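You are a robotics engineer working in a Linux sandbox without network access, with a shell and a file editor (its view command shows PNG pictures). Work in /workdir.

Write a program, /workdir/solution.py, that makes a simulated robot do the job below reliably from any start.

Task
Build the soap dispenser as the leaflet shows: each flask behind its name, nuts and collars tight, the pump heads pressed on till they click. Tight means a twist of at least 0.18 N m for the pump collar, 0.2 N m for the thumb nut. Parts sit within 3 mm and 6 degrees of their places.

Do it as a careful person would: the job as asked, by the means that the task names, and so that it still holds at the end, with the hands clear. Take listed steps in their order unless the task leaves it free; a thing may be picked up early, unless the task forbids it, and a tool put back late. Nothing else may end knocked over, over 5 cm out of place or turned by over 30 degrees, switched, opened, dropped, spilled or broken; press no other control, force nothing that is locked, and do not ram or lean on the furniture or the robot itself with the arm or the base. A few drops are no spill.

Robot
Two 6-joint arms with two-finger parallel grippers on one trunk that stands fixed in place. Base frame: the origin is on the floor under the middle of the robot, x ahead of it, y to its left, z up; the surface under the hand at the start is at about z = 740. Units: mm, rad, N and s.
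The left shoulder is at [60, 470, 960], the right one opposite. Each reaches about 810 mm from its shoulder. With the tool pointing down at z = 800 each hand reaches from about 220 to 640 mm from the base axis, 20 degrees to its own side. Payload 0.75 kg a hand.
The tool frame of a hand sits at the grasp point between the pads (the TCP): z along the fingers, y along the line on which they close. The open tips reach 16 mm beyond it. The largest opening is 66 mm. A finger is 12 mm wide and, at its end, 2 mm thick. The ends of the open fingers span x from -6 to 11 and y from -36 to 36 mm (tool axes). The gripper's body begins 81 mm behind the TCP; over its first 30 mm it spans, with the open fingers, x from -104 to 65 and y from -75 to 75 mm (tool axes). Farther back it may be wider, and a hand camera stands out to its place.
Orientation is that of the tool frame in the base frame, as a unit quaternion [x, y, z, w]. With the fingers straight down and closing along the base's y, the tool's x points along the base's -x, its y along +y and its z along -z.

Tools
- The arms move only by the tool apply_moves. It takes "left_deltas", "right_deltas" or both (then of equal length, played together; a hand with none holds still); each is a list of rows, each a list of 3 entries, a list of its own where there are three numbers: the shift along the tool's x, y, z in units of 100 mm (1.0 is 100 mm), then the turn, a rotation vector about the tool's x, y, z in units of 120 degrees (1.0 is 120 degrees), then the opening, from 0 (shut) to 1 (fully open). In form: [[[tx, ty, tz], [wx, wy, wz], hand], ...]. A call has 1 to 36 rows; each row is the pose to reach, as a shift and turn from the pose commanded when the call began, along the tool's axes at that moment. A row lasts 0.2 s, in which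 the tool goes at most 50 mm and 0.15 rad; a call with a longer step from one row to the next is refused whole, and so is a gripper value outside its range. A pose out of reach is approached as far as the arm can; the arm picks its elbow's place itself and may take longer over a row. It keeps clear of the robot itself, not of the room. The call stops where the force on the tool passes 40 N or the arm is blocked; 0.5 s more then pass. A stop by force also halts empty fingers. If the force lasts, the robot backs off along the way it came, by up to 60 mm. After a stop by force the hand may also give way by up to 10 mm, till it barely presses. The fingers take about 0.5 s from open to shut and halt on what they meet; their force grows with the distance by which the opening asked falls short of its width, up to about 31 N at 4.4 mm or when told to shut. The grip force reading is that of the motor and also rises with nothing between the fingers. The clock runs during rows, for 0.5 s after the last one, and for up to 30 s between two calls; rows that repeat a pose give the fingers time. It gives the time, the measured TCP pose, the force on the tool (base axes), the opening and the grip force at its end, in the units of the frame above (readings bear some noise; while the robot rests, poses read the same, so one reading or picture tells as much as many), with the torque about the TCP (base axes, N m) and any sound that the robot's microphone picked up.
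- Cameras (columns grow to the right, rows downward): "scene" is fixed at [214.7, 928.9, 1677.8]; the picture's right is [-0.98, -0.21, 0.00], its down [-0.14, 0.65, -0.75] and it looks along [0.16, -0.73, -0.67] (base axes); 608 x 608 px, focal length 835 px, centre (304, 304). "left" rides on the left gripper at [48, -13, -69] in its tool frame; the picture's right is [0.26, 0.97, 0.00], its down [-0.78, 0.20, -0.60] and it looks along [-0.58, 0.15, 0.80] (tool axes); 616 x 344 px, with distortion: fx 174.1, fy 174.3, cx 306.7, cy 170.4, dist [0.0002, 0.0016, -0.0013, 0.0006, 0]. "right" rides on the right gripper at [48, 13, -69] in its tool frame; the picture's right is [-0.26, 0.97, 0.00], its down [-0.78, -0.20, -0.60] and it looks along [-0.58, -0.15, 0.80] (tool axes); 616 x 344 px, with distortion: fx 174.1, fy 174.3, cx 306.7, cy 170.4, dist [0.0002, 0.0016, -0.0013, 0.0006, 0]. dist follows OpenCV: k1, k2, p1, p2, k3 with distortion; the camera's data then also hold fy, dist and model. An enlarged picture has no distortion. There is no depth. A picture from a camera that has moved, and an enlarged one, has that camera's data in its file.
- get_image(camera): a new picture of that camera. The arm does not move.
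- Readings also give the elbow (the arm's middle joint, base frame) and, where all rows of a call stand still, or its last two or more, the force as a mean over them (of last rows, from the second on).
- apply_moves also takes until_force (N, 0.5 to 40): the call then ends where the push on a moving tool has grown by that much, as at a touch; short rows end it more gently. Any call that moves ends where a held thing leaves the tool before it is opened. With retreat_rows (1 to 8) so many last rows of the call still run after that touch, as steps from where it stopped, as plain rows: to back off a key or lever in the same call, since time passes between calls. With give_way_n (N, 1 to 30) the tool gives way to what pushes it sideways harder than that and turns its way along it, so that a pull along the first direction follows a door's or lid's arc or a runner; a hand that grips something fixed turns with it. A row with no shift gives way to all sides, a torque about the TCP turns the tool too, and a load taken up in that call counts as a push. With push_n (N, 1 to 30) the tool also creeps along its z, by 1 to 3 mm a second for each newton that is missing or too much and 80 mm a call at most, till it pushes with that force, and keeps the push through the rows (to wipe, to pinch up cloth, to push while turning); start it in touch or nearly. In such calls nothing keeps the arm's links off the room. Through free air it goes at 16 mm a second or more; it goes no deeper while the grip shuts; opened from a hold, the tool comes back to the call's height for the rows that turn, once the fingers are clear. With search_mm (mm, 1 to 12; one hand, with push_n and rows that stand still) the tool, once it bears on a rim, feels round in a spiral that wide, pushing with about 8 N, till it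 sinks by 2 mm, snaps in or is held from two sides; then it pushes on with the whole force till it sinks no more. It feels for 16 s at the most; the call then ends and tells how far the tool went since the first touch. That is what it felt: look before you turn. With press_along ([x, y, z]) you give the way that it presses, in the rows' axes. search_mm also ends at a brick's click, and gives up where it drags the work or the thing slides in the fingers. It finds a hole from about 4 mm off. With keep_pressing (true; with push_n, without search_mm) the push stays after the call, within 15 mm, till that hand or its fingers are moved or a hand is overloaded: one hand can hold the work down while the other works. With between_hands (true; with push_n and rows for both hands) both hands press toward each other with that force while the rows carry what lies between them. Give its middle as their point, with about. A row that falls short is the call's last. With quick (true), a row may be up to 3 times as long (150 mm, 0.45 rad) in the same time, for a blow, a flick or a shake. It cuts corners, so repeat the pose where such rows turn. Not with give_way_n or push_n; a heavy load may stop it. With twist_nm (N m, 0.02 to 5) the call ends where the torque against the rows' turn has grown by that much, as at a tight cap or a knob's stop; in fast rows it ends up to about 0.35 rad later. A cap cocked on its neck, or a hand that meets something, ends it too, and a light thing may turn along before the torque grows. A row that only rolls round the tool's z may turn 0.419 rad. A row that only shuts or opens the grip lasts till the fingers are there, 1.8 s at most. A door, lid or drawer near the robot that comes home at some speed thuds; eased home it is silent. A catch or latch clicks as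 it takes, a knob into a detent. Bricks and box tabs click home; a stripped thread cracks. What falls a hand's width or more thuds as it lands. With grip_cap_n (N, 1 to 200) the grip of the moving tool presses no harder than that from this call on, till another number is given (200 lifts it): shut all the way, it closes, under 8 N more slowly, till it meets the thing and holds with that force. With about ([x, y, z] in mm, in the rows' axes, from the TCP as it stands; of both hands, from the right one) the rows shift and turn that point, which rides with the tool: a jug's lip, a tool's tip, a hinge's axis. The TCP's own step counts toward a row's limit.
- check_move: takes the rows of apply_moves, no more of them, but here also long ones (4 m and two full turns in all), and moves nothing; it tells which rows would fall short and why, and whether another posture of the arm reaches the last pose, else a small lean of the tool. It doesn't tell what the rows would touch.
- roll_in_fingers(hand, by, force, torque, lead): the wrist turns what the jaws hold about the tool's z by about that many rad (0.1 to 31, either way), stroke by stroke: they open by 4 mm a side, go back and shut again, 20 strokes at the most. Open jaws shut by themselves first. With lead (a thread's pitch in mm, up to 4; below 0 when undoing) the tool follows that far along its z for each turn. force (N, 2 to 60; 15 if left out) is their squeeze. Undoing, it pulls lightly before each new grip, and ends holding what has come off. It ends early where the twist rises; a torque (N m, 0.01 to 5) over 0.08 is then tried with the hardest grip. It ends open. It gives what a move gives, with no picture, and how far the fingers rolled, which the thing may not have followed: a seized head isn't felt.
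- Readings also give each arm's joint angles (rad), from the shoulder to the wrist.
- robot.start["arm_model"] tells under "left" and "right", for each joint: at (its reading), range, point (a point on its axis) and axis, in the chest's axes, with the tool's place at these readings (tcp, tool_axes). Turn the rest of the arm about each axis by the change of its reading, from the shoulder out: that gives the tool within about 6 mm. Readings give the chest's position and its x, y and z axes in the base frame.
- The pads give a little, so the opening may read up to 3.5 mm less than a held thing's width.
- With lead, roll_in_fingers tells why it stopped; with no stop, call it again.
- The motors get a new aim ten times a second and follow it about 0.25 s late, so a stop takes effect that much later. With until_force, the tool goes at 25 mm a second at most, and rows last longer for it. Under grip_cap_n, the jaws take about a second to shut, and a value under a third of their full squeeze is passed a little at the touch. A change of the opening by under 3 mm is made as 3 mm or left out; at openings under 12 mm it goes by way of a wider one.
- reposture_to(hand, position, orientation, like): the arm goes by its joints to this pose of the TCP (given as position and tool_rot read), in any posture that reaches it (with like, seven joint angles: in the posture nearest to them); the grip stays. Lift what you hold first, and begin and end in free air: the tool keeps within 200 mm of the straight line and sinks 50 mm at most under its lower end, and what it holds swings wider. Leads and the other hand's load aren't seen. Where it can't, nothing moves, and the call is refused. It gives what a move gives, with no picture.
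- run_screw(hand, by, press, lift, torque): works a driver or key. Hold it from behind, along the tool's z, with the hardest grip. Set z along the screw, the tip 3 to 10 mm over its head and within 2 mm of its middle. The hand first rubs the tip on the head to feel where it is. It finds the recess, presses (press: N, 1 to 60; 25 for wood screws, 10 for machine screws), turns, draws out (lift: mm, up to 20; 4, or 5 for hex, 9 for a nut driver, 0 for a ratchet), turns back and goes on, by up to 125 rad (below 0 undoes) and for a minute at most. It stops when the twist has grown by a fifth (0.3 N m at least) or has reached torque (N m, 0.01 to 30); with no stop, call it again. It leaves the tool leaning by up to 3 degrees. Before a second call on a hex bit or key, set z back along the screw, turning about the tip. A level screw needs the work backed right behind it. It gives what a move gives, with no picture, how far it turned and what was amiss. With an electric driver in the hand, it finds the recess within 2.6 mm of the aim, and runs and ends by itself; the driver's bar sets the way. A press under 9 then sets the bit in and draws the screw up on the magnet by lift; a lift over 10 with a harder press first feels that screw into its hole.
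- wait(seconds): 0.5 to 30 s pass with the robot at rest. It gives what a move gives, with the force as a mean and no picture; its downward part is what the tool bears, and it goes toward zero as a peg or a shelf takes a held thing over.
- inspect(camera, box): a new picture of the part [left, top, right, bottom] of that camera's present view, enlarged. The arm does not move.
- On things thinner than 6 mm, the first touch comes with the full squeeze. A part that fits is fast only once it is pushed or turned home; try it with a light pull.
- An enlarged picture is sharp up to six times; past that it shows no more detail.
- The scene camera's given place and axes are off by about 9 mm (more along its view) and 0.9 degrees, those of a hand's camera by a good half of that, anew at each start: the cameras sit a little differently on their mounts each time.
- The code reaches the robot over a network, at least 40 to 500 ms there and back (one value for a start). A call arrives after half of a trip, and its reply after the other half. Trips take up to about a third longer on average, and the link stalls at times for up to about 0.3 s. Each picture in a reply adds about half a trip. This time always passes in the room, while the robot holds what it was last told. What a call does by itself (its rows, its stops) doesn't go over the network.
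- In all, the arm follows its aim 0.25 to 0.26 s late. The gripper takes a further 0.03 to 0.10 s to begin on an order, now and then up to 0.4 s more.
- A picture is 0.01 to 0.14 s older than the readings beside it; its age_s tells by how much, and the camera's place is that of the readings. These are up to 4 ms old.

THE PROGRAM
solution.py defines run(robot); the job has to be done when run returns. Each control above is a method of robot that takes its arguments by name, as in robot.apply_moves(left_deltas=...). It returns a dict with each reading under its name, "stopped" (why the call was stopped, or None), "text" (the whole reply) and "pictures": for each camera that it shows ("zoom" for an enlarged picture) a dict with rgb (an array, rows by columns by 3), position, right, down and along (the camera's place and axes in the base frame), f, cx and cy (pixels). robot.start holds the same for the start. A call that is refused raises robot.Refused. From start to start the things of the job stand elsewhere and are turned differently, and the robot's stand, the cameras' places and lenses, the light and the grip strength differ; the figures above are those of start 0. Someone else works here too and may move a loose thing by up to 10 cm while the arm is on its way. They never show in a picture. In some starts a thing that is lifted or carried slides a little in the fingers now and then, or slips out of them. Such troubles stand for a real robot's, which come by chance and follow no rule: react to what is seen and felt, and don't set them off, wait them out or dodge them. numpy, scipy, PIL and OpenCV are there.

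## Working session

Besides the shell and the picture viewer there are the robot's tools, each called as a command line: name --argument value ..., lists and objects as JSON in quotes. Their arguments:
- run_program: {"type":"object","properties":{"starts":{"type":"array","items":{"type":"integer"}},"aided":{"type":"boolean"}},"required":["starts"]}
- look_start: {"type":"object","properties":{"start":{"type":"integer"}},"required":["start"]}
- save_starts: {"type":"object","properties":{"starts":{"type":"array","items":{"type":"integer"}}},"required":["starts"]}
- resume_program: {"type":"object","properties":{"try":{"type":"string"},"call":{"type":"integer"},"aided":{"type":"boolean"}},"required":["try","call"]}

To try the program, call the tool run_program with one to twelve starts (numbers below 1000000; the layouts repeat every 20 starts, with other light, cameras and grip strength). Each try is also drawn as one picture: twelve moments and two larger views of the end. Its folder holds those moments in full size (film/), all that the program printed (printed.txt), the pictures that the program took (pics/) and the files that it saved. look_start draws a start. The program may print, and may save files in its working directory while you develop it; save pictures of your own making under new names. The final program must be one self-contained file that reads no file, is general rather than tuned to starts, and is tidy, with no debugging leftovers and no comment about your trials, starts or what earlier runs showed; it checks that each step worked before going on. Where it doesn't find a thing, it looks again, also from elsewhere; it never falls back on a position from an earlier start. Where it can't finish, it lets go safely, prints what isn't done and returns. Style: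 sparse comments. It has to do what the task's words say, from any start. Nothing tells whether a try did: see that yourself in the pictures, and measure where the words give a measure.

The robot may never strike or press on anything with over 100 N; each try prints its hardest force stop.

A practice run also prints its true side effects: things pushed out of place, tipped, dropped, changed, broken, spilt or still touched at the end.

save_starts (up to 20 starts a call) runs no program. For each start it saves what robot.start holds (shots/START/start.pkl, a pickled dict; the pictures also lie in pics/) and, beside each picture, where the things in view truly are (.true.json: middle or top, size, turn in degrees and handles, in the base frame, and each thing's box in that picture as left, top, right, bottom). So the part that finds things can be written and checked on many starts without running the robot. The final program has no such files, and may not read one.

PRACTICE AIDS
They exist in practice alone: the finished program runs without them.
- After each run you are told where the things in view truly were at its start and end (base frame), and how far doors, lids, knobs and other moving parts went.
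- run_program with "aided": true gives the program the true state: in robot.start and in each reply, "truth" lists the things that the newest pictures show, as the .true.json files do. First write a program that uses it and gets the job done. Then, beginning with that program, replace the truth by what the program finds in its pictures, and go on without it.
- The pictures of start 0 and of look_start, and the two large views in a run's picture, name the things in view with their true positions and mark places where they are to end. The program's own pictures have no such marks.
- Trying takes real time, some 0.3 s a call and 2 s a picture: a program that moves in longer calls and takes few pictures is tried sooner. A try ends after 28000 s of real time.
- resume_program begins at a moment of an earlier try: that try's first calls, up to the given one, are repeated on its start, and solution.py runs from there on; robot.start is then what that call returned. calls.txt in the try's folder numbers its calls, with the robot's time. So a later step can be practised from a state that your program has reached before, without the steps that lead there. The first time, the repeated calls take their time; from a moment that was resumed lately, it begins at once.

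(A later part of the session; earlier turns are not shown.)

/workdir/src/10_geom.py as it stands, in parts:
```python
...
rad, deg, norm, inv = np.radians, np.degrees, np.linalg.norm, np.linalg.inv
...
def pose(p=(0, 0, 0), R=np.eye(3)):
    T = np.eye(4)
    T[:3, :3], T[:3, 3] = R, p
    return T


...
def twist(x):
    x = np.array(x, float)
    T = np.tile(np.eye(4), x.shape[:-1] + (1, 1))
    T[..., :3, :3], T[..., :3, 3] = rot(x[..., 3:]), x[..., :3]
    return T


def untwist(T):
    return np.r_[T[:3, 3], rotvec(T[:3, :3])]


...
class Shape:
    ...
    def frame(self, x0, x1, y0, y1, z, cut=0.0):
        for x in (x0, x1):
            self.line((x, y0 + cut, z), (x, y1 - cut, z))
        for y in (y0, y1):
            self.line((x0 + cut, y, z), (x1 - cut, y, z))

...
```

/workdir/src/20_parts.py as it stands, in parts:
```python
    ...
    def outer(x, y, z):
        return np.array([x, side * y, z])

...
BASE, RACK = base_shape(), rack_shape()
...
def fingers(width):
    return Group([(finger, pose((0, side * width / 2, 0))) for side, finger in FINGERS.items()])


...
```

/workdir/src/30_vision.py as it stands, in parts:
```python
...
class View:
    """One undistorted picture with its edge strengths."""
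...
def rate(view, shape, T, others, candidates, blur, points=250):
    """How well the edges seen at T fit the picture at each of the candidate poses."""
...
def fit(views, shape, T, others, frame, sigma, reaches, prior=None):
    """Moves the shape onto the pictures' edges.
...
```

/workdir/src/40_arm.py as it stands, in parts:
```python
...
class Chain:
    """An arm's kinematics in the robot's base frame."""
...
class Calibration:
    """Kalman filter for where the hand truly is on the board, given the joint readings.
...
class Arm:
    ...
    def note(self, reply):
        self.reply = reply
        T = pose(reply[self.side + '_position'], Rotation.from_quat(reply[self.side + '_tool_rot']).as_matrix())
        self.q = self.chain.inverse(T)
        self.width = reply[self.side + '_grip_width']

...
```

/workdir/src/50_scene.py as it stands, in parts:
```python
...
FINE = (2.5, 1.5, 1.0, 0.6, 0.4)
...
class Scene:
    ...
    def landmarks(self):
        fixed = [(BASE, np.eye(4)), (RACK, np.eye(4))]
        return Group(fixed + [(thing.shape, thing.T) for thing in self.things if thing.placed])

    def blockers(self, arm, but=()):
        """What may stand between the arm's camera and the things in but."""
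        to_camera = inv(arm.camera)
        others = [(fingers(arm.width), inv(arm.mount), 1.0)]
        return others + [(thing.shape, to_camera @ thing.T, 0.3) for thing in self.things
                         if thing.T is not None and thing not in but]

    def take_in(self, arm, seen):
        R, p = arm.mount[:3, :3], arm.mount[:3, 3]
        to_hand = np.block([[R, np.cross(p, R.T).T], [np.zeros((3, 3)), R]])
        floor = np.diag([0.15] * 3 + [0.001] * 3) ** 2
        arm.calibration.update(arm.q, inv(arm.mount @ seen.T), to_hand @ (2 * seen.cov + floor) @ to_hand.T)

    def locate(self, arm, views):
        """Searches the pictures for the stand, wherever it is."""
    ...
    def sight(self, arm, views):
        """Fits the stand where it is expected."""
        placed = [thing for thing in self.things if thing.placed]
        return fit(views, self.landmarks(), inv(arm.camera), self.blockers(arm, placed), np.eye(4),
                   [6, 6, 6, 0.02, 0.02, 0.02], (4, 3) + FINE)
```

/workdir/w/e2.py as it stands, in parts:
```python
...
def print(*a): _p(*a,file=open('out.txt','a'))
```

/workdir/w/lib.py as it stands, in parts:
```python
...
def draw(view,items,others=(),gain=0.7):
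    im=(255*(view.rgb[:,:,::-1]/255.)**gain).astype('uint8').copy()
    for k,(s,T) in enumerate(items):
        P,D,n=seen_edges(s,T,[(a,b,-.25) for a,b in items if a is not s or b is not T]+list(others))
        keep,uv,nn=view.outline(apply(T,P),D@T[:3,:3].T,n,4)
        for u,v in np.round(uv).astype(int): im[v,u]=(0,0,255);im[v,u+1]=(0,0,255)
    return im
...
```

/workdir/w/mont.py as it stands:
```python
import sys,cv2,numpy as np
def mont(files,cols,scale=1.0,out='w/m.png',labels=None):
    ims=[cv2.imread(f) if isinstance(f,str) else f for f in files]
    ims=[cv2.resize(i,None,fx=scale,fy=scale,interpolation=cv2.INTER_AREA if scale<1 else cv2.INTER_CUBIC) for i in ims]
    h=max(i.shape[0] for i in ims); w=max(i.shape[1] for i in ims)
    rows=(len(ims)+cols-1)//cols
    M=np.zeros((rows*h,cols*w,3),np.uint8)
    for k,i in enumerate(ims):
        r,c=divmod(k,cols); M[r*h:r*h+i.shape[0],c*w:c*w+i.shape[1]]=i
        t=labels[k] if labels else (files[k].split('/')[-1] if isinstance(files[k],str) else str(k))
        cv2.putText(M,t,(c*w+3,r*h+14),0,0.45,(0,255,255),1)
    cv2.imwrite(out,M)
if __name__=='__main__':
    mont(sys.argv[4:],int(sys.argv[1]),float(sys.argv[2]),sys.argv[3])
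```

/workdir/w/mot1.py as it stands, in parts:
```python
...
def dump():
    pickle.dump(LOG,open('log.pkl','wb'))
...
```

```bash
cd /workdir && cat src/30_vision.py src/40_arm.py
```

```text
# Pictures

class View:
    """One undistorted picture with its edge strengths."""

    def __init__(self, picture):
        self.rgb = np.ascontiguousarray(picture['rgb'])
        self.f, self.centre = picture['f'], np.array([picture['cx'], picture['cy']]) - 0.5
        self.size = np.array(self.rgb.shape[1::-1])
        self.read = pose(picture['position'], np.c_[picture['right'], picture['down'], picture['along']])
        self.read[:3, :3] = Rotation.from_matrix(self.read[:3, :3]).as_matrix()
        self.tone = cv2.GaussianBlur(self.rgb.astype(np.float32) + 45, (0, 0), 0.7)
        self.fields = {}

    def project(self, X):
        return X[..., :2] / np.maximum(X[..., 2:], 1.0) * self.f + self.centre

    def inside(self, uv, border=3):
        return np.all((uv >= border) & (uv < self.size - 1 - border), axis=-1)

    def outline(self, X, D, number, spacing):
        """Thins edge points (camera frame) to the spacing; gives their indices, pixels and normals."""
        uv = self.project(X)
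        along = self.project(X + D) - uv
        step = norm(along, axis=1)
        stride = np.clip(np.round(spacing / np.maximum(step, 1e-3)), 1, 1000).astype(int)
        keep = np.flatnonzero((X[:, 2] > 15) & self.inside(uv) & (step > 0.02) & (number % stride == stride // 2))
        along = along[keep] / step[keep, None]
        return keep, uv[keep], np.c_[-along[:, 1], along[:, 0]]

    def crossings(self, uv, normal, reach):
        """Offsets and strengths of the edges that lie across each normal."""
        s = np.arange(-reach - 2, reach + 3, dtype=np.float32)
        profile = 0
        for side in (-1.5, 0, 1.5):
            start = uv + side * np.c_[normal[:, 1], -normal[:, 0]]
            x, y = [(start[:, k, None] + s * normal[:, k, None]).astype(np.float32) for k in (0, 1)]
            profile = profile + cv2.remap(self.tone, x, y, cv2.INTER_LINEAR, borderMode=cv2.BORDER_REPLICATE)
        slope = (profile[:, 2:] - profile[:, :-2]) / 2
        g = np.sqrt(slope.mean(2) ** 2 + 2 * slope.var(2))
        a, b, c = g[:, :-2], g[:, 1:-1], g[:, 2:]
        strength = b / profile[:, 2:-2].mean(2)
        peak = (b > a) & (b >= c) & (strength > 0.011)
        offset = s[2:-2] + 0.5 * (a - c) / np.minimum(a - 2 * b + c, -1e-9) * peak
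        return offset, strength * peak

    def field(self, blur):
        """Edge evidence for eight directions, spread by blur pixels."""
        if blur not in self.fields:
            gx, gy = [cv2.Sobel(np.log(self.tone), -1, *d, scale=0.125) for d in ((1, 0), (0, 1))]
            xx, yy, xy = (gx * gx).mean(2), (gy * gy).mean(2), (gx * gy).mean(2)
            angle = 0.5 * np.arctan2(2 * xy, xx - yy)
            strength = np.clip((np.sqrt(xx + yy) - 0.008) / 0.03, 0, 1)
            layers = []
            for k in range(8):
                e = strength * np.maximum(np.cos(2 * angle - k * np.pi / 4), 0) ** 4
                e = cv2.GaussianBlur(e, (0, 0), blur) - 0.8 * cv2.GaussianBlur(e, (0, 0), 3 * blur + 2)
                layers.append(np.minimum(e * max(1, 0.8 * blur), 0.6))
            self.fields[blur] = np.array(layers, np.float32)
        return self.fields[blur]


def seen_edges(shape, T, others):
    """The shape's edge points that a camera sees; T and the poses in others are in its frame."""
    eye = inv(T)[:3, 3]
    P, D, number = shape.edges(eye)
    keep = np.flatnonzero(~shape.hides(eye, P, -0.25))
    for other, place, grow in others:
        back = inv(place)
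        keep = keep[~other.hides(back[:3, 3], apply(back @ T, P[keep]), grow)]
    return P[keep], D[keep], number[keep]


def rate(view, shape, T, others, candidates, blur, points=250):
    """How well the edges seen at T fit the picture at each of the candidate poses."""
    P, D, number = seen_edges(shape, T, others)
    keep = view.outline(apply(T, P), D @ T[:3, :3].T, number, 2.0)[0]
    if len(keep) < 6:
        return np.zeros(len(candidates))
    keep = keep[np.linspace(0, len(keep) - 1, min(points, len(keep))).astype(int)]
    P, D, field = P[keep].astype(np.float32), D[keep].astype(np.float32), view.field(blur)
    scores = []
    for k in range(0, len(candidates), 1000):
        C = candidates[k:k + 1000].astype(np.float32)
        R = C[:, :3, :3].transpose(0, 2, 1)
        X = P @ R + C[:, None, :3, 3]
        uv = view.project(X)
        along = view.project(X + D @ R) - uv
        layer = np.round(np.arctan2(along[..., 0], -along[..., 1]) * 8 / np.pi).astype(int) % 8
        ok = view.inside(uv, 1) & (X[..., 2] > 15)
        u, v = np.moveaxis(np.where(ok[..., None], uv + 0.5, 0).astype(int), 2, 0)
        scores.append((field[layer, v, u] * ok).mean(1))
    return np.concatenate(scores)


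class Fit:
    """A pose in the camera's frame, with the share and count of edge points found and the uncertainty."""

    def __init__(self, T, share, count, cov):
        self.T, self.share, self.count, self.cov = T, share, count, cov


def fit(views, shape, T, others, frame, sigma, reaches, prior=None):
    """Moves the shape onto the pictures' edges.

    The six degrees of freedom, with spread sigma about prior, are those of frame.
    reaches are the search distances in turn, in pixels of the whole picture.
    """
    to_frame = inv(frame)
    prior = T if prior is None else prior
    stiff = np.diag(1 / np.asarray(sigma, float) ** 2)
    for turn, reach in enumerate(reaches):
        if turn % 3 == 0:
            P, D, number = seen_edges(shape, T, others)
        X = apply(T, P)
        sets, taken = [], np.zeros(len(P), bool)
        for view in sorted(views, key=lambda v: -v.f):
            keep, uv, normal = view.outline(X, D @ T[:3, :3].T, number, 4.0)
            fresh = ~taken[keep]
            taken |= view.inside(view.project(X), 8)
            if fresh.any():
                wide = max(reach * view.f / 175, 1.6)
                sets.append((view, P[keep[fresh]], uv[fresh], normal[fresh], wide,
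                             *view.crossings(uv[fresh], normal[fresh], int(wide + 1.5))))
        if not sets:
            return Fit(T, 0.0, 0, inv(stiff))
        for narrow in (0.7, 0.5, 0.4, 0.33):
            H, b = stiff.copy(), -stiff @ untwist(to_frame @ T @ inv(prior) @ frame)
            found = total = 0
            for view, points, uv, normal, wide, offset, strength in sets:
                X = apply(T, points)
                scale = view.f / X[:, 2]
                miss = offset - np.einsum('ij,ij->i', view.project(X) - uv, normal)[:, None]
                floor = np.hypot(0.5, 0.12 * scale)
                spread = np.maximum(wide * narrow, floor)[:, None]
                merit = np.sqrt(np.minimum(strength, 0.1) * 10) * np.exp(-0.5 * (miss / spread) ** 2)
                best = np.arange(len(X)), merit.argmax(1)
                miss, weight = miss[best], merit[best] / (8 * floor ** 2)
                g = np.c_[normal, -np.einsum('ij,ij->i', normal, X[:, :2]) / X[:, 2]] * scale[:, None]
                g = g @ frame[:3, :3]
                J = np.c_[g, np.cross(apply(to_frame, X), g)]
                H += J.T @ (J * weight[:, None])
                b += J.T @ (weight * miss)
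                found += np.sum((weight > 0) & (np.abs(miss) < 2 * floor))
                total += len(X)
            T = frame @ twist(np.linalg.solve(H, b)) @ to_frame @ T
    return Fit(T, found / total, found, inv(H))


# Arms

UPPER_ARM, ELBOW_OFFSET, FOREARM, TOOL = 300.0, 59.55, 300.0, 199.75
LOW_LIMITS = np.array([-2.9, -1.6, 0.5, -2.8, 0.22, -2.9])
HIGH_LIMITS = np.array([2.9, 1.16, 2.7, 2.8, 2.1, 2.9])
HAND_IN_TOOL = twist([2.7, -0.1, 0.5, 0, rad(-0.35), 0])
FULL_WIDTH = 66.0
PIVOT = (0, 0, 800)


def aim(point, azimuth, tilt, anchor=(0, 0, 0)):
    """The hand with anchor at point, its fingers tilted from straight down toward azimuth."""
    return pose(point, rot_z(azimuth) @ rot_y(np.pi - tilt)) @ pose(-np.asarray(anchor, float))


class Chain:
    """An arm's kinematics in the robot's base frame."""

    def __init__(self, side):
        self.sign = 1 if side == 'right' else -1
        self.shoulder = np.array([60.0, -470.0 * self.sign, 960.0])

    def forward(self, q):
        R = rot_z(self.sign * q[0]) @ rot_y(q[1])
        wrist = self.shoulder + R @ (ELBOW_OFFSET, 0, UPPER_ARM) + R @ rot_y(q[2]) @ (0, 0, FOREARM)
        R = R @ rot_y(q[2]) @ rot_z(self.sign * q[3]) @ rot_y(q[4]) @ rot_z(self.sign * q[5])
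        return pose(wrist + TOOL * R[:, 2], R)

    def inverse(self, T):
        """The joints for one pose or many; a pose out of reach gives a straight elbow."""
        x, y, z = np.moveaxis(T[..., :3, 3] - TOOL * T[..., :3, 2] - self.shoulder, -1, 0)
        upper, slant = np.hypot(UPPER_ARM, ELBOW_OFFSET), np.arctan2(ELBOW_OFFSET, UPPER_ARM)
        bend = np.arccos(np.clip((x * x + y * y + z * z - upper ** 2 - FOREARM ** 2) / (2 * upper * FOREARM), -1, 1))
        waist = np.arctan2(y, x)
        lift = np.arctan2(np.hypot(x, y), z) - np.arctan2(FOREARM * np.sin(bend), upper + FOREARM * np.cos(bend))
        forearm = Rotation.from_euler('ZY', np.stack([waist, lift + bend], -1)).as_matrix()
        M = np.swapaxes(forearm, -1, -2) @ T[..., :3, :3]
        return np.stack([self.sign * waist, lift - slant, bend + slant,
                         self.sign * np.arctan2(M[..., 1, 2], M[..., 0, 2]), np.arccos(M[..., 2, 2].clip(-1, 1)),
                         self.sign * np.arctan2(M[..., 2, 1], -M[..., 2, 0])], -1)


class Calibration:
    """Kalman filter for where the hand truly is on the board, given the joint readings.

    Its state: the board's pose, lasting joint offsets, and joint errors that hold only nearby.
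    """
    NEARBY = rad([0.08, 0.1, 0.1, 0.25, 0.25, 0.25])

    def __init__(self, chain, board):
        self.chain, self.start, self.last = chain, inv(board), None
        self.state = np.zeros(18)
        self.cov = np.diag(np.r_[40, 40, 3, rad([0.4, 0.4, 6, 1.5, 1.5, 1.5, 2.5, 2.5, 2.5]), self.NEARBY] ** 2)

    def base(self, state):
        return about(PIVOT, twist(state[:6])) @ self.start

    def hand(self, q, state=None):
        state = self.state if state is None else state
        return self.base(state) @ self.chain.forward(q + state[6:12] + state[12:]) @ HAND_IN_TOOL

    def joints(self, H):
        return self.chain.inverse(inv(self.base(self.state)) @ H @ inv(HAND_IN_TOOL)) - self.state[6:12] - self.state[12:]

    def loosen(self, shift):
        """Allows for the board having slid."""
        self.cov[[0, 1, 5], [0, 1, 5]] += np.array([shift, shift, shift / 300]) ** 2

    def update(self, q, H, cov):
        """Takes in a seen hand pose, whose covariance is in the hand's frame."""
        kept = 0.0 if self.last is None else 0.9 * np.exp(-np.abs(q - self.last).max() / 0.5)
        fade = np.r_[np.ones(12), np.full(6, kept)]
        before = self.state * fade
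        P = self.cov * np.outer(fade, fade) + np.diag(np.r_[np.zeros(12), (1 - kept ** 2) * self.NEARBY ** 2])
        state, back = before, inv(H)
        for _ in range(3):
            miss = untwist(back @ self.hand(q, state))
            J = np.array([untwist(back @ self.hand(q, state + d)) - miss for d in 1e-5 * np.eye(18)]).T / 1e-5
            gain = P @ J.T @ inv(J @ P @ J.T + cov)
            state = before - gain @ (miss + J @ (before - state))
        self.state, self.cov, self.last = state, P - gain @ J @ P, q.copy()


class Arm:
    def __init__(self, robot, side):
        self.robot, self.side, self.chain = robot, side, Chain(side)
        self.note(robot.start)
        self.command, self.opening = self.q.copy(), FULL_WIDTH
        self.calibration = Calibration(self.chain, pose((520, 40, 0)))
        self.whole = self.picture()
        self.mount = inv(self.chain.forward(self.q) @ HAND_IN_TOOL) @ self.whole.read

    def note(self, reply):
        self.reply = reply
        T = pose(reply[self.side + '_position'], Rotation.from_quat(reply[self.side + '_tool_rot']).as_matrix())
        self.q = self.chain.inverse(T)
        self.width = reply[self.side + '_grip_width']

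    @property
    def hand(self):
        return self.calibration.hand(self.q)

    @property
    def camera(self):
        return self.hand @ self.mount

    def play(self, path, **options):
        """Runs a row for each set of joints, or several where the step is too long for one."""
        poses = [self.chain.forward(self.command)]
        for q in path:
            last, T = poses[-1], self.chain.forward(q)
            step = untwist(inv(last) @ T)
            n = int(max(norm(step[:3]) / 49, norm(step[3:]) / 0.147)) + 1
            poses += [blend(last, T, (k + 1) / n) for k in range(n)]
        for k in range(0, len(poses) - 1, 36):
            steps = [untwist(inv(poses[k]) @ T) for T in poses[k + 1:k + 37]]
            rows = [[(s[:3] / 100).tolist(), (s[3:] / rad(120)).tolist(), float(self.opening / FULL_WIDTH)] for s in steps]
            self.note(self.robot.apply_moves(**{self.side + '_deltas': rows}, **options))
            if self.reply['stopped'] or 'out of reach' in self.reply['text']:
                self.command = self.q.copy()
                raise Trouble(f'the {self.side} arm was stopped: {self.reply["text"]}')
        self.command = np.array(path[-1])

    def lead(self, q, heading):
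        """What to command beyond q against friction and sag, for joints heading one way or the other."""
        wrist = apply(self.chain.forward(q), (0, 0, -TOOL))
        load = norm((wrist - self.chain.shoulder)[:2]) / 560
        return rad(heading * (0.22, 0.15 + 0.4 * load, 0.25, 0.05, 0.1, 0.35) - np.array([0, load - 0.45, -0.15, 0, 0.4, 0]))

    def rows(self, waypoints, speed=40.0, turn=0.12):
        """Commands that lead through the joint waypoints with at most this shift and turn a row."""
        fine = np.vstack([np.linspace(a, b, 12)[1:] for a, b in zip([self.q, *waypoints], waypoints)])
        fine = np.vstack([self.q, fine])
        poses = [self.chain.forward(q) for q in fine]
        steps = np.array([untwist(inv(a) @ b) for a, b in zip(poses, poses[1:])])
        time = np.r_[0, np.cumsum(np.maximum(norm(steps[:, :3], axis=1) / speed, norm(steps[:, 3:], axis=1) / turn))]
        path = np.array([np.interp(np.linspace(0, time[-1], int(time[-1]) + 2), time, joint) for joint in fine.T]).T
        heading, rows = np.zeros(6), []
        for before, q in zip(path, path[1:]):
            heading = np.clip(heading + (q - before) / rad(0.25), -1, 1)
            rows.append(q + self.lead(q, heading))
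        return rows

    def move(self, waypoints, speed=40.0, turn=0.12):
        self.play(self.rows(waypoints, speed, turn))

    def joints(self, H):
        """The joints for a hand pose, which is drawn toward the shoulder where it is out of reach."""
        shoulder = apply(self.calibration.base(self.calibration.state), self.chain.shoulder)
        back = (shoulder - apply(H, (0, 0, -TOOL))) * (1, 1, 0)
        for step in range(0, 300, 3):
            q = self.calibration.joints(pose(step * back / norm(back)) @ H)
            if q[2] >= LOW_LIMITS[2]:
                break
        return q

    def grip(self, opening, **options):
        self.opening = opening
        self.play([self.command], **options)

    def picture(self, points=None, margin=10.0):
        """The whole view, or the part of it that shows the points."""
        low, high = np.zeros(2), np.array(self.robot.start['pictures'][self.side]['rgb'].shape[1::-1], float)
        if points is not None:
            X = apply(inv(self.camera), points)
            uv, pad = self.whole.project(X), margin * self.whole.f / X[:, 2:].clip(40)
            a, b = np.clip((uv - pad).min(0), low, high), np.clip((uv + pad).max(0), low, high)
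            size = high * np.clip(((b - a) / high).max(), 1 / 6, 1)
            low = np.clip((a + b - size) / 2, 0, high - size)
            high = low + size
        reply = self.robot.inspect(camera=self.side, box=[int(v) for v in np.r_[low, high]])
        self.note(reply)
        return View(reply['pictures']['zoom'])
```

```bash
cd /workdir && cat src/50_scene.py w/e2.py w/lib.py w/build.py
```

```text
# Seeing the board

FINE = (2.5, 1.5, 1.0, 0.6, 0.4)
COARSE = (6, 5, 4, 3, 2) + FINE


class Thing:
    def __init__(self, kind, name=None, T=None):
        self.kind, self.name, self.shape, self.T = kind, name or kind, SHAPES[kind], T
        self.placed = False


def calibrate_mount(arm, view):
    """Finds where the camera sits on the hand from the fingers in its picture."""
    shape, T = fingers(arm.width), inv(arm.mount)
    candidates = T @ twist(grid(*[span(11, 1.5)] * 3, [0], [0], [0]))
    T = candidates[rate(view, shape, T, [], candidates, 1.5).argmax()]
    return fit([view], shape, T, [], np.eye(4), [5, 5, 5, 0.02, 0.02, 0.02], (4, 3) + FINE)


def viewpoint(arm, spot, azimuth, tilt, distance):
    """The hand pose whose camera sees the spot clear of the fingers."""
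    return aim(spot, azimuth, tilt, arm.mount[:3, 3] * (1, 0, 1) + distance * np.array([-0.24, 0, 0.97]))


class Scene:
    def __init__(self):
        self.things = []

    def landmarks(self):
        fixed = [(BASE, np.eye(4)), (RACK, np.eye(4))]
        return Group(fixed + [(thing.shape, thing.T) for thing in self.things if thing.placed])

    def blockers(self, arm, but=()):
        """What may stand between the arm's camera and the things in but."""
        to_camera = inv(arm.camera)
        others = [(fingers(arm.width), inv(arm.mount), 1.0)]
        return others + [(thing.shape, to_camera @ thing.T, 0.3) for thing in self.things
                         if thing.T is not None and thing not in but]

    def take_in(self, arm, seen):
        R, p = arm.mount[:3, :3], arm.mount[:3, 3]
        to_hand = np.block([[R, np.cross(p, R.T).T], [np.zeros((3, 3)), R]])
        floor = np.diag([0.15] * 3 + [0.001] * 3) ** 2
        arm.calibration.update(arm.q, inv(arm.mount @ seen.T), to_hand @ (2 * seen.cov + floor) @ to_hand.T)

    def locate(self, arm, views):
        """Searches the pictures for the stand, wherever it is."""
        group, T = self.landmarks(), inv(arm.camera)
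        others = self.blockers(arm, self.things)
        candidates = T @ twist(grid(span(140, 7), span(160, 7), [0], [0], [0], span(rad(16), rad(4))))
        score = rate(views[0], group, T, others, candidates, 2.5)
        tries = []
        for _ in range(6):
            C = candidates[score.argmax()]
            tries.append(fit(views, group, C, others, np.eye(4), [25, 25, 25, 0.07, 0.07, 0.07], COARSE))
            score[norm(candidates[:, :3, 3] - C[:3, 3], axis=1) < 15] = -1
        return max(tries, key=lambda seen: seen.share)

    def sight(self, arm, views):
        """Fits the stand where it is expected."""
        placed = [thing for thing in self.things if thing.placed]
        return fit(views, self.landmarks(), inv(arm.camera), self.blockers(arm, placed), np.eye(4),
                   [6, 6, 6, 0.02, 0.02, 0.02], (4, 3) + FINE)
import pickle,time
np.set_printoptions(precision=1,suppress=True,linewidth=200)
def run(robot):
    S=Scene();arms=[Arm(robot,'left'),Arm(robot,'right')];LOG=[]
    park=lambda A:A.move([A.chain.inverse(aim((330,-480*A.chain.sign,1050),0,0))])
    def rec(A,V,tag,ok):
        LOG.append(dict(side=A.side,tag=tag,cam=A.camera,mount=A.mount,q=A.q,width=A.width,ok=ok,base=A.calibration.base(A.calibration.state),pics=[dict(rgb=v.rgb,f=v.f,cx=v.centre[0]+.5,cy=v.centre[1]+.5,position=v.read[:3,3],right=v.read[:3,0],down=v.read[:3,1],along=v.read[:3,2]) for v in V]))
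    park(arms[1])
    for A in arms:
        s=-A.chain.sign;M0=A.mount
        A.move([A.joints(viewpoint(A,(-40,0,770),-s*rad(25),rad(20),370))])
        V=[A.picture(),A.picture(grid((-160,80),(-200,200),[770]))]
        m=calibrate_mount(A,V[0]);A.mount=inv(m.T);print(A.side,'mount %.2f'%m.share,untwist(inv(M0)@A.mount)*[1,1,1,57,57,57])
        f=S.locate(A,V);S.take_in(A,f);print('locate %.2f'%f.share,f.count);rec(A,V,'locate',f.share)
        for spot,az,t,d in [((-20,0,790),45,35,260),((-20,60*s,790),5,35,260),((-150,0,760),20,8,310),((-170,240*s,760),10,5,300),((-20,245*s,790),10,18,310)]:
            A.move([A.joints(viewpoint(A,spot,-s*rad(az),rad(t),d))])
            V=[A.picture(),A.picture(np.array(spot)+grid((-90,90),(-120,120),[0]))]
            m=calibrate_mount(A,V[0]);f=S.sight(A,V);e=untwist(f.T@A.camera)*[1,1,1,57,57,57]
            print(' %.2f %d'%(f.share,f.count),e,'m%.2f'%m.share,untwist(m.T@A.mount)*[1,1,1,57,57,57])
            if f.share>.6 and f.count>60: S.take_in(A,f)
            rec(A,V,spot,f.share)
        park(A)
    pickle.dump(LOG,open('log.pkl','wb'))
_p=print
def print(*a): _p(*a,file=open('out.txt','a'))
# dev helpers on top of the program's sources
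import sys,pickle,time,glob,os,json
sys.path.insert(0,'/workdir/w')
for f in sorted(glob.glob('/workdir/src/*.py')): exec(compile(open(f).read(),f,'exec'))
from mont import mont
np.set_printoptions(precision=2,suppress=True,linewidth=200)
def draw(view,items,others=(),gain=0.7):
    im=(255*(view.rgb[:,:,::-1]/255.)**gain).astype('uint8').copy()
    for k,(s,T) in enumerate(items):
        P,D,n=seen_edges(s,T,[(a,b,-.25) for a,b in items if a is not s or b is not T]+list(others))
        keep,uv,nn=view.outline(apply(T,P),D@T[:3,:3].T,n,4)
        for u,v in np.round(uv).astype(int): im[v,u]=(0,0,255);im[v,u+1]=(0,0,255)
    return im
def truth0(start):
    T={}
    for c in ['scene','left','right']:
        for t in json.load(open(f'/workdir/shots/{start%20}/pics/000_{c}.true.json'))['things']: T[(t['name'],tuple(t['centre']))]=t
    return list(T.values())
KIND={'locking yoke':'yoke','thumb nut':'nut','pump collar':'collar','pump head':'head','pump insert':'insert','drip tray':'tray'}
def board0(tr):
    y=[a for a in tr if a['name']=='locking yoke'][0]
    R=rot_z(rad(y['yaw']+90));return pose(np.array(y['centre'])*[1,1,0]+R@[205.3,0,0],R)
def parts0(tr,B):
    return [(KIND.get(t['name'],'flask'),inv(B)@upright(t['centre'][0],t['centre'][1],t['foot_top_z'][0],rad(t['yaw']+90))@pose([10.6*(t['name']=='pump head'),0,0])) for t in tr]
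def plot(series,title='',size=(300,240),lines=False,lim=None):
    W,H=size;im=np.full((H,W,3),255,np.uint8);X=np.concatenate([s[0] for s in series]);Y=np.concatenate([s[1] for s in series])
    x0,x1,y0,y1=lim or (X.min(),X.max()+1e-9,Y.min(),Y.max()+1e-9)
    px=lambda x,y:(int(8+(x-x0)/(x1-x0)*(W-16)),int(H-16-(y-y0)/(y1-y0)*(H-34)))
    cv2.line(im,px(x0,0),px(x1,0),(200,200,200));cv2.line(im,px(0,y0),px(0,y1),(200,200,200))
    for (x,y),c in zip(series,[(200,0,0),(0,0,220),(0,150,0),(150,0,150),(0,150,200),(0,0,0)]*3):
        P=[px(a,b) for a,b in zip(x,y)]
        for p in P: cv2.circle(im,p,2,c,-1)
        if lines: cv2.polylines(im,[np.array(P)],False,c)
    cv2.putText(im,f'{title} y {y0:.2f}..{y1:.2f}',(20,12),0,.42,(0,0,0));cv2.putText(im,f'x {x0:.2f}..{x1:.2f}',(20,H-3),0,.42,(0,0,0));cv2.rectangle(im,(0,0),(W-1,H-1),(0,0,0));return im
import glob,sys
s=''.join(open(f).read() for f in sorted(glob.glob('/workdir/src/*.py')))
for f in sys.argv[1:]: s+='\n\n'+open(f).read()
open('/workdir/solution.py','w').write(s)
```

```bash
cd /workdir && python3 - <<'E'
s=open('src/40_arm.py').read()
s=s.replace("""        self.note(reply)
        return View(reply['pictures']['zoom'])""","""        return View(reply['pictures']['zoom'])""")
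open('src/40_arm.py','w').write(s)
E
python3 w/build.py w/e2.py; ls runs
```

```text
002_start2
003_start2
004_start2
005_start10
005_start2
005_start5
006_start2
006_start5
007_start2
008_start5
009_start5
010_start5
011_start21
011_start23
011_start27
011_start29
011_start31
011_start32
011_start38
011_start39
```

run_program --starts '[21]'

```text
start 21: the program ran to its end; ended at 37 s after 41 calls; force stops 0; side effects: none; picture: runs/012_start21/film.png
truly, at the start (base frame, mm): shampoo flask middle [497.0, 306.0, 809.0], turned -96.0 degrees; pump insert middle [584.0, -85.0, 821.0], turned -91.0 degrees; body wash flask middle [588.0, 355.0, 809.0], turned -90.0 degrees; pump insert middle [583.0, -140.0, 821.0], turned -91.0 degrees; lotion flask middle [499.0, 396.0, 809.0], turned -84.0 degrees; pump insert middle [582.0, -195.0, 821.0], turned -91.0 degrees; locking yoke middle [348.0, 109.0, 766.0], turned -91.0 degrees; drip tray middle [365.0, 331.0, 761.0], turned 44.0 degrees; pump collar middle [499.0, -74.0, 760.0], turned -91.0 degrees; pump head middle [419.0, -72.0, 763.0], turned -91.0 degrees; pump collar middle [498.0, -137.0, 760.0], turned -91.0 degrees; pump head middle [417.0, -135.0, 763.0], turned -91.0 degrees; pump collar middle [497.0, -200.0, 760.0], turned -91.0 degrees; pump head middle [416.0, -198.0, 763.0], turned -91.0 degrees; thumb nut middle [324.0, -86.0, 758.0], turned -178.0 degrees; thumb nut middle [342.0, -160.0, 758.0], turned -91.0 degrees
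truly, at the end (base frame, mm): shampoo flask middle [497.0, 306.0, 809.0], turned -96.0 degrees; pump insert middle [584.0, -85.0, 821.0], turned -91.0 degrees; body wash flask middle [588.0, 355.0, 809.0], turned -90.0 degrees; pump insert middle [583.0, -140.0, 821.0], turned -91.0 degrees; lotion flask middle [499.0, 396.0, 809.0], turned -84.0 degrees; pump insert middle [582.0, -195.0, 821.0], turned -91.0 degrees; locking yoke middle [348.0, 109.0, 766.0], turned -91.0 degrees; drip tray middle [365.0, 331.0, 761.0], turned 44.0 degrees; pump collar middle [499.0, -74.0, 760.0], turned -91.0 degrees; pump head middle [419.0, -72.0, 763.0], turned -91.0 degrees; pump collar middle [498.0, -137.0, 760.0], turned -91.0 degrees; pump head middle [417.0, -135.0, 763.0], turned -91.0 degrees; pump collar middle [497.0, -200.0, 760.0], turned -91.0 degrees; pump head middle [416.0, -198.0, 763.0], turned -91.0 degrees; thumb nut middle [324.0, -86.0, 758.0], turned -178.0 degrees; thumb nut middle [342.0, -160.0, 758.0], turned -91.0 degrees
```

```bash
cd /workdir && cat runs/012_start21/out.txt; ls runs/012_start21 runs/012_start21/pics; cat w/mont.py
```

```text
left mount 0.97 [ 3.6  0.9 -0.3 -0.1  0.2  0.3]
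locate 0.84 799
 0.60 926 [ 8.4 -1.1  0.8  0.2 -2.4 -1.2] m0.97 [ 0.1  0.1 -0.   0.  -0.   0. ]
 0.86 1432 [-10.1  -1.8  -0.1  -0.3   1.7   1.2] m0.93 [ 0.  0.  0.  0. -0.  0.]
 0.66 386 [-0.8 -4.5 -0.6 -1.2  1.5  0.1] m0.95 [-0.  0.  0.  0.  0.  0.]
 0.69 65 [-3.9 -1.8 -1.3 -0.  -0.4  0.3] m0.93 [ 0.1  0.1 -0.   0.  -0.1  0. ]
 0.52 521 [-5.1 -1.4 -8.  -0.7  0.9 -0.5] m0.95 [ 0.   0.1  0.   0.  -0.   0. ]
right mount 0.92 [-1.5  1.9 -0.2 -0.5 -0.2 -0.5]
locate 0.87 825
 0.92 1566 [1.1 0.7 0.1 0.4 0.2 0.3] m0.94 [-0.1  0.1 -0.   0.   0.   0. ]
 0.88 1382 [ 0.7 -0.6 -0.4 -0.3  0.1  0.1] m0.96 [-0.1 -0.  -0.   0.   0.1  0. ]
 0.68 423 [ 0.6 -3.6 -2.5 -0.4  0.   0.2] m0.96 [-0.1 -0.1  0.1 -0.   0.1  0. ]
 0.81 162 [-0.5 -1.7  0.8 -0.3 -0.1 -0.3] m0.96 [-0.1  0.  -0.1  0.   0.1  0. ]
 0.88 1080 [-0.2 -1.8 -0.5 -0.1 -0.1 -0. ] m0.98 [-0.1  0.1 -0.   0.1  0.1  0. ]
runs/012_start21:
calls.txt
film
film.png
log.pkl
out.txt
pics
printed.txt
solution.py

runs/012_start21/pics:
000_left.json
000_left.png
000_right.json
000_right.png
000_scene.json
000_scene.png
001_zoom.json
001_zoom.png
002_zoom.json
002_zoom.png
005_zoom.json
005_zoom.png
006_zoom.json
006_zoom.png
009_zoom.json
009_zoom.png
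010_zoom.json
010_zoom.png
013_zoom.json
013_zoom.png
014_zoom.json
014_zoom.png
016_zoom.json
016_zoom.png
017_zoom.json
017_zoom.png
019_zoom.json
019_zoom.png
020_zoom.json
020_zoom.png
023_zoom.json
023_zoom.png
024_zoom.json
024_zoom.png
028_zoom.json
028_zoom.png
029_zoom.json
029_zoom.png
031_zoom.json
031_zoom.png
032_zoom.json
032_zoom.png
035_zoom.json
035_zoom.png
036_zoom.json
036_zoom.png
038_zoom.json
038_zoom.png
039_zoom.json
039_zoom.png
041_zoom.json
041_zoom.png
042_zoom.json
042_zoom.png
045_zoom.json
045_zoom.png
046_zoom.json
046_zoom.png
import sys,cv2,numpy as np
def mont(files,cols,scale=1.0,out='w/m.png',labels=None):
    ims=[cv2.imread(f) if isinstance(f,str) else f for f in files]
    ims=[cv2.resize(i,None,fx=scale,fy=scale,interpolation=cv2.INTER_AREA if scale<1 else cv2.INTER_CUBIC) for i in ims]
    h=max(i.shape[0] for i in ims); w=max(i.shape[1] for i in ims)
    rows=(len(ims)+cols-1)//cols
    M=np.zeros((rows*h,cols*w,3),np.uint8)
    for k,i in enumerate(ims):
        r,c=divmod(k,cols); M[r*h:r*h+i.shape[0],c*w:c*w+i.shape[1]]=i
        t=labels[k] if labels else (files[k].split('/')[-1] if isinstance(files[k],str) else str(k))
        cv2.putText(M,t,(c*w+3,r*h+14),0,0.45,(0,255,255),1)
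    cv2.imwrite(out,M)
if __name__=='__main__':
    mont(sys.argv[4:],int(sys.argv[1]),float(sys.argv[2]),sys.argv[3])
```

View /workdir/runs/012_start21/film.png

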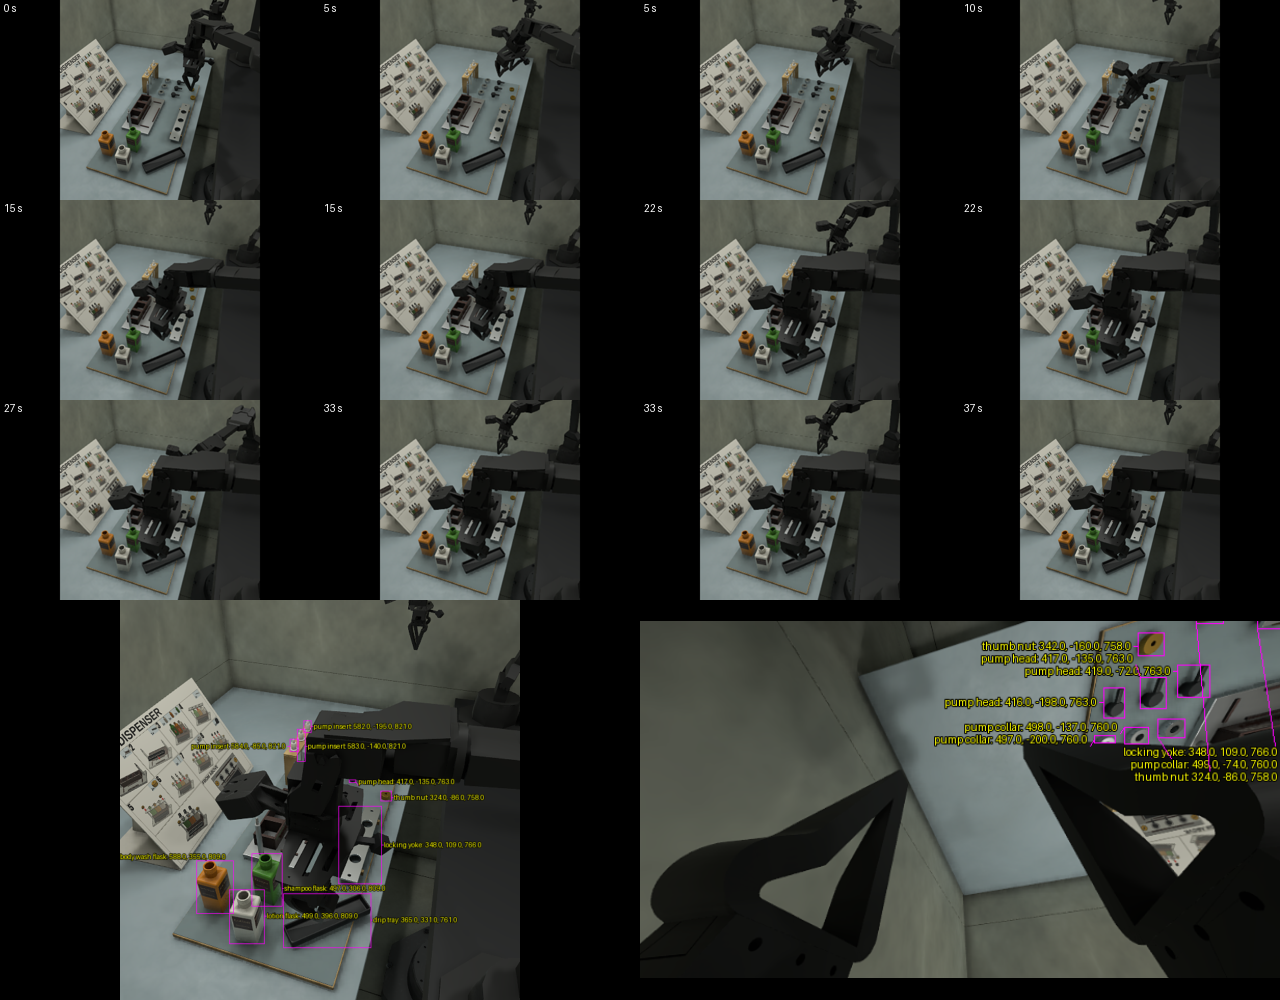

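```bash
cd /workdir && cat > w/t4.py <<'E'
exec(open('/workdir/w/lib.py').read())
L=pickle.load(open(sys.argv[1]+'/log.pkl','rb'))
ims=[]
for r in L:
    V=[View(p) for p in r['pics']]
    T=inv(r['cam'])
    for v in V[:2]:
        ims.append(draw(v,[(BASE,T),(RACK,T)],[(fingers(r['width']),inv(r['mount']),1)]))
a,b=int(sys.argv[2]),int(sys.argv[3])
mont(ims[a:b],2)
E
python3 w/t4.py runs/012_start21 0 12
```

```text
(no output)
```

View /workdir/w/m.png

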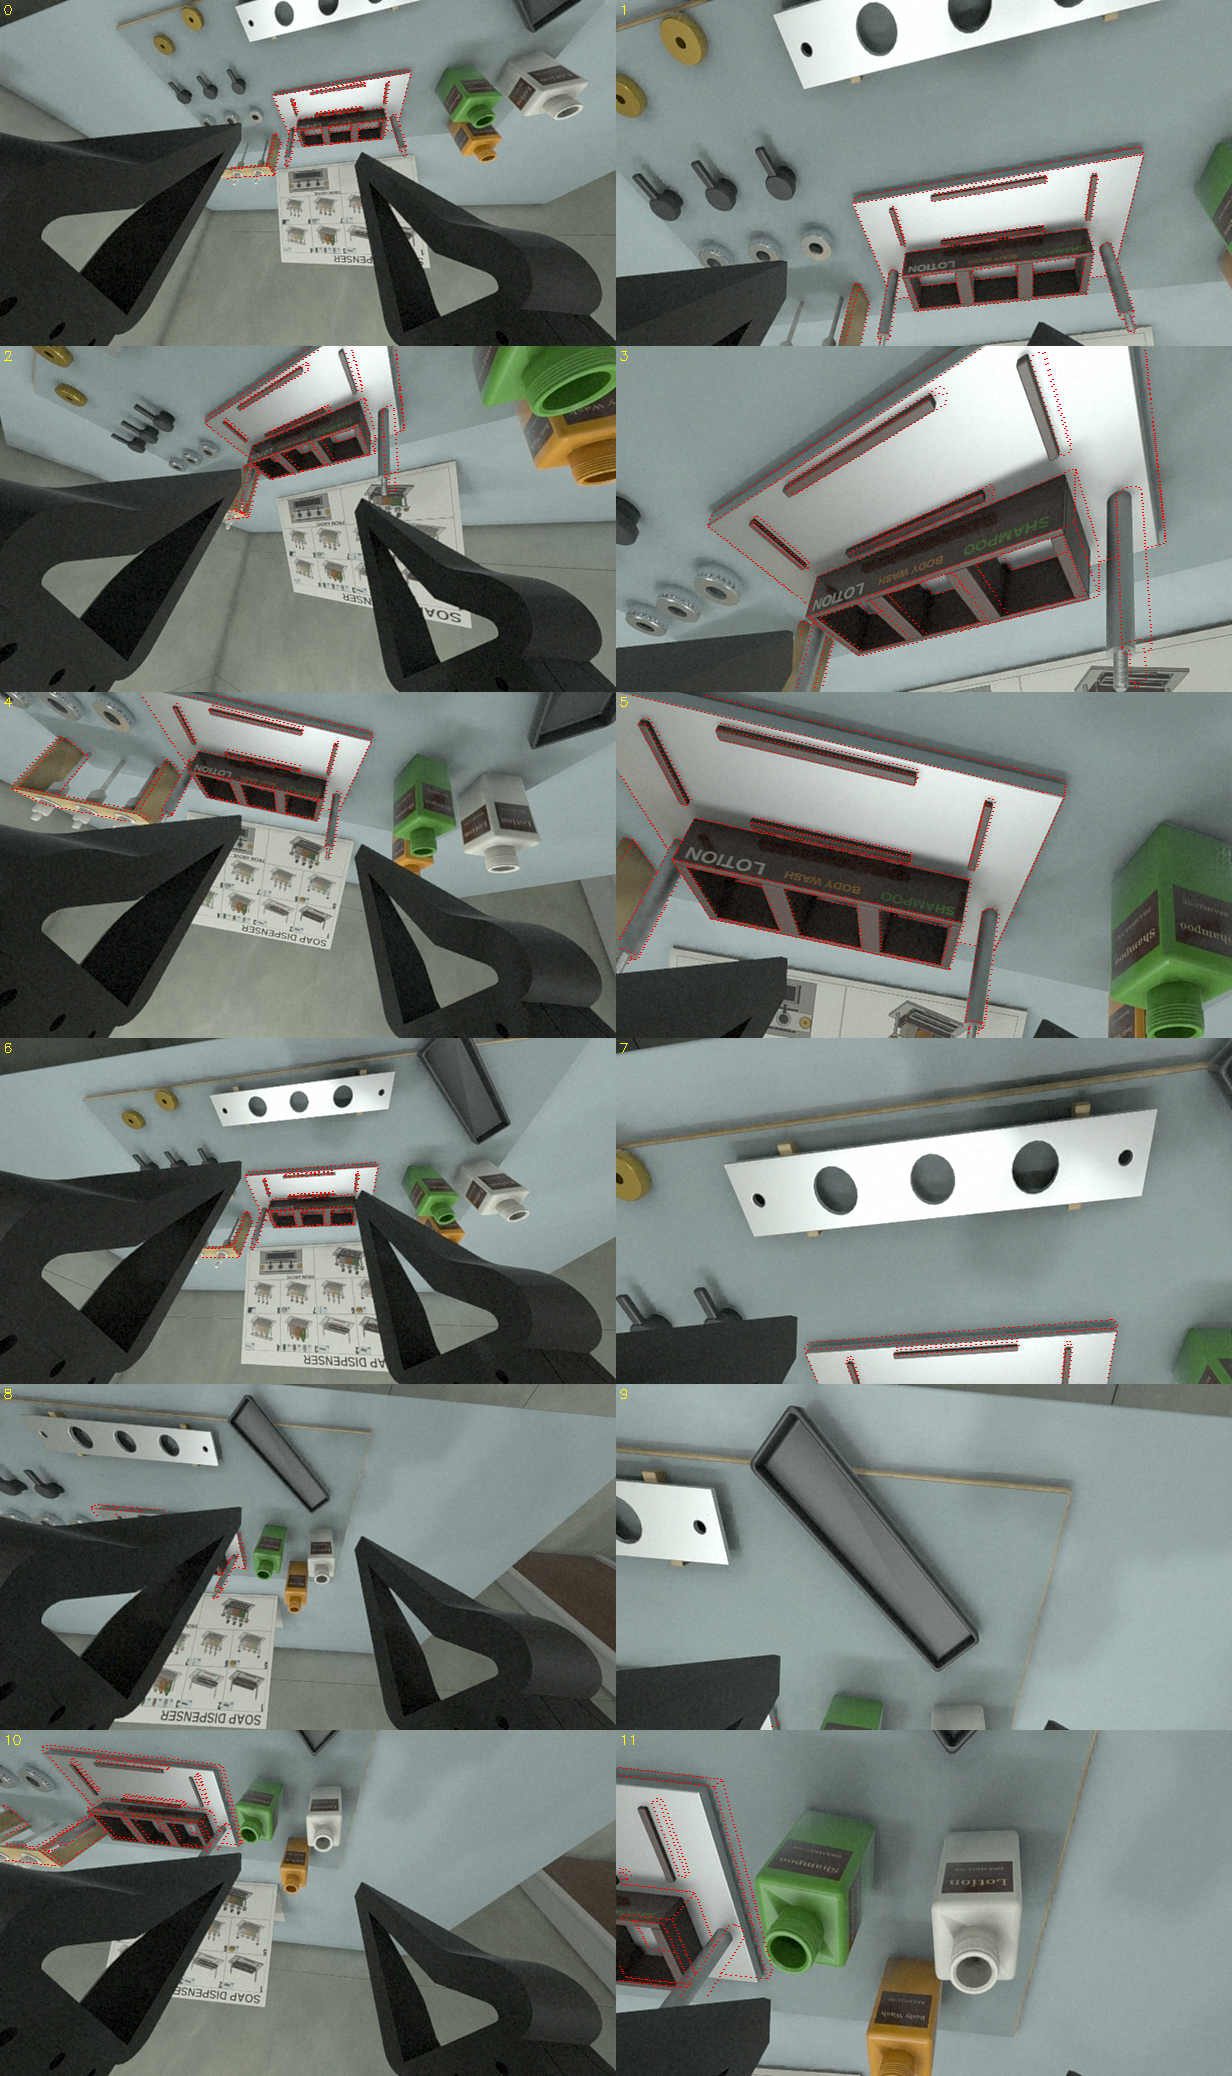

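```bash
cd /workdir && python3 - <<'E'
s=open('src/40_arm.py').read()
old=s[s.index("    def update(self, q, H, cov):"):s.index("class Arm:")]
new='''    def slopes(self, q, state, H):
        back = inv(H)
        miss = untwist(back @ self.hand(q, state))
        return miss, np.array([untwist(back @ self.hand(q, state + d)) - miss for d in 1e-5 * np.eye(18)]).T / 1e-5

    def carried(self, q):
        """The state and its covariance after a move to q."""
        kept = 0.0 if self.last is None else 0.9 * np.exp(-np.abs(q - self.last).max() / 0.5)
        fade = np.r_[np.ones(12), np.full(6, kept)]
        renewed = np.diag(np.r_[np.zeros(12), (1 - kept ** 2) * self.NEARBY ** 2])
        return self.state * fade, self.cov * np.outer(fade, fade) + renewed

    def spread(self, q):
        """The covariance of the hand's pose, in its own frame."""
        J = self.slopes(q, self.state, self.hand(q))[1]
        return J @ self.carried(q)[1] @ J.T

    def update(self, q, H, cov):
        """Takes in a seen hand pose, whose covariance is in the hand's frame."""
        before, P = self.carried(q)
        state = before
        for _ in range(3):
            miss, J = self.slopes(q, state, H)
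            gain = P @ J.T @ inv(J @ P @ J.T + cov)
            state = before - gain @ (miss + J @ (before - state))
        self.state, self.cov, self.last = state, P - gain @ J @ P, q.copy()


'''
s=s.replace(old,new)
open('src/40_arm.py','w').write(s)
s=open('src/50_scene.py').read()
old=s[s.index("    def sight(self, arm, views):"):]
new='''    def sight(self, arm, views):
        """Fits the stand near where it is expected."""
        group, T = self.landmarks(), inv(arm.camera)
        others = self.blockers(arm, [thing for thing in self.things if thing.placed])
        errors = SCATTER @ np.linalg.cholesky(2 * arm.calibration.spread(arm.q) + np.diag([1, 1, 1, 0, 0, 0])).T
        candidates = inv(arm.mount) @ twist(errors) @ inv(arm.hand)
        score = sum(rate(view, group, T, others, candidates, 2.0) for view in views)
        tries = []
        for C in [T, *candidates[np.argsort(-score)[:3]]]:
            tries.append(fit(views, group, C, others, np.eye(4), [6, 6, 6, 0.02, 0.02, 0.02], (4, 3) + FINE, T))
            if tries[-1].share > 0.82:
                break
        return max(tries, key=lambda seen: seen.share)
'''
s=s.replace(old,new).replace("COARSE = (6, 5, 4, 3, 2) + FINE\n","COARSE = (6, 5, 4, 3, 2) + FINE\nSCATTER = np.random.default_rng(0).normal(size=(600, 6))\n")
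open('src/50_scene.py','w').write(s)
E
cat >> w/lib.py <<'E'
class FakeArm:
    def __init__(s,side):
        s.side=side;s.chain=Chain(side);s.calibration=Calibration(s.chain,pose((520,40,0)));s.held=None
    hand=Arm.hand;camera=Arm.camera
    def load(s,r): s.q=r['q'];s.width=r['width'];s.mount=r['mount'];V=[View(p) for p in r['pics']];s.whole=V[0];return V
E
cat > w/t5.py <<'E'
exec(open('/workdir/w/lib.py').read())
for run in sys.argv[1:]:
  L=pickle.load(open(run+'/log.pkl','rb'));S=Scene();AR={s:FakeArm(s) for s in('left','right')};print(run)
  for r in L:
    A=AR[r['side']];V=A.load(r);t=time.time()
    f=S.locate(A,V) if r['tag']=='locate' else S.sight(A,V)
    print(r['side'][0],'%.2f %4d'%(f.share,f.count),untwist(f.T@A.camera)*[1,1,1,57,57,57],'%.1fs'%(time.time()-t))
    if f.share>.7 and f.count>100: S.take_in(A,f)
    r['cam']=A.camera
  pickle.dump(L,open(run+'/log.pkl','wb'))
E
python3 w/t5.py runs/012_start21; sed -i 's/f.share>.6 and f.count>60/f.share>.7 and f.count>100/' w/e2.py; python3 w/build.py w/e2.py
```

```text
runs/012_start21
l 0.84  799 [77.64 13.81 12.85  0.01  0.83 -1.23] 0.8s
l 0.93 1412 [-2.84  1.47  4.7   0.81 -0.98 -0.28] 0.3s
l 0.86 1427 [-0.73 -1.03 -1.08  0.17  0.27  0.09] 0.2s
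l 0.78  445 [ 0.32  2.49  1.17 -0.17 -0.07 -0.  ] 0.3s
l 0.82   72 [ 0.33 -0.17 -1.05  0.11 -0.17  0.28] 0.2s
l 0.83  811 [-1.71 -2.64 -0.26  0.03  0.02 -0.36] 0.2s
r 0.87  825 [63.69 19.83 40.05 -1.39 -0.81 -0.38] 0.8s
r 0.92 1566 [1.06 0.73 0.09 0.38 0.22 0.31] 0.2s
r 0.88 1382 [ 0.7  -0.58 -0.41 -0.31  0.1   0.1 ] 0.2s
r 0.79  479 [-0.43  2.04  0.74  0.06  0.1   0.28] 0.3s
r 0.81  162 [-0.4  -2.42 -0.36 -0.09  0.   -0.26] 0.2s
r 0.88 1080 [-0.   -1.43 -0.73 -0.02 -0.09  0.03] 0.2s
```

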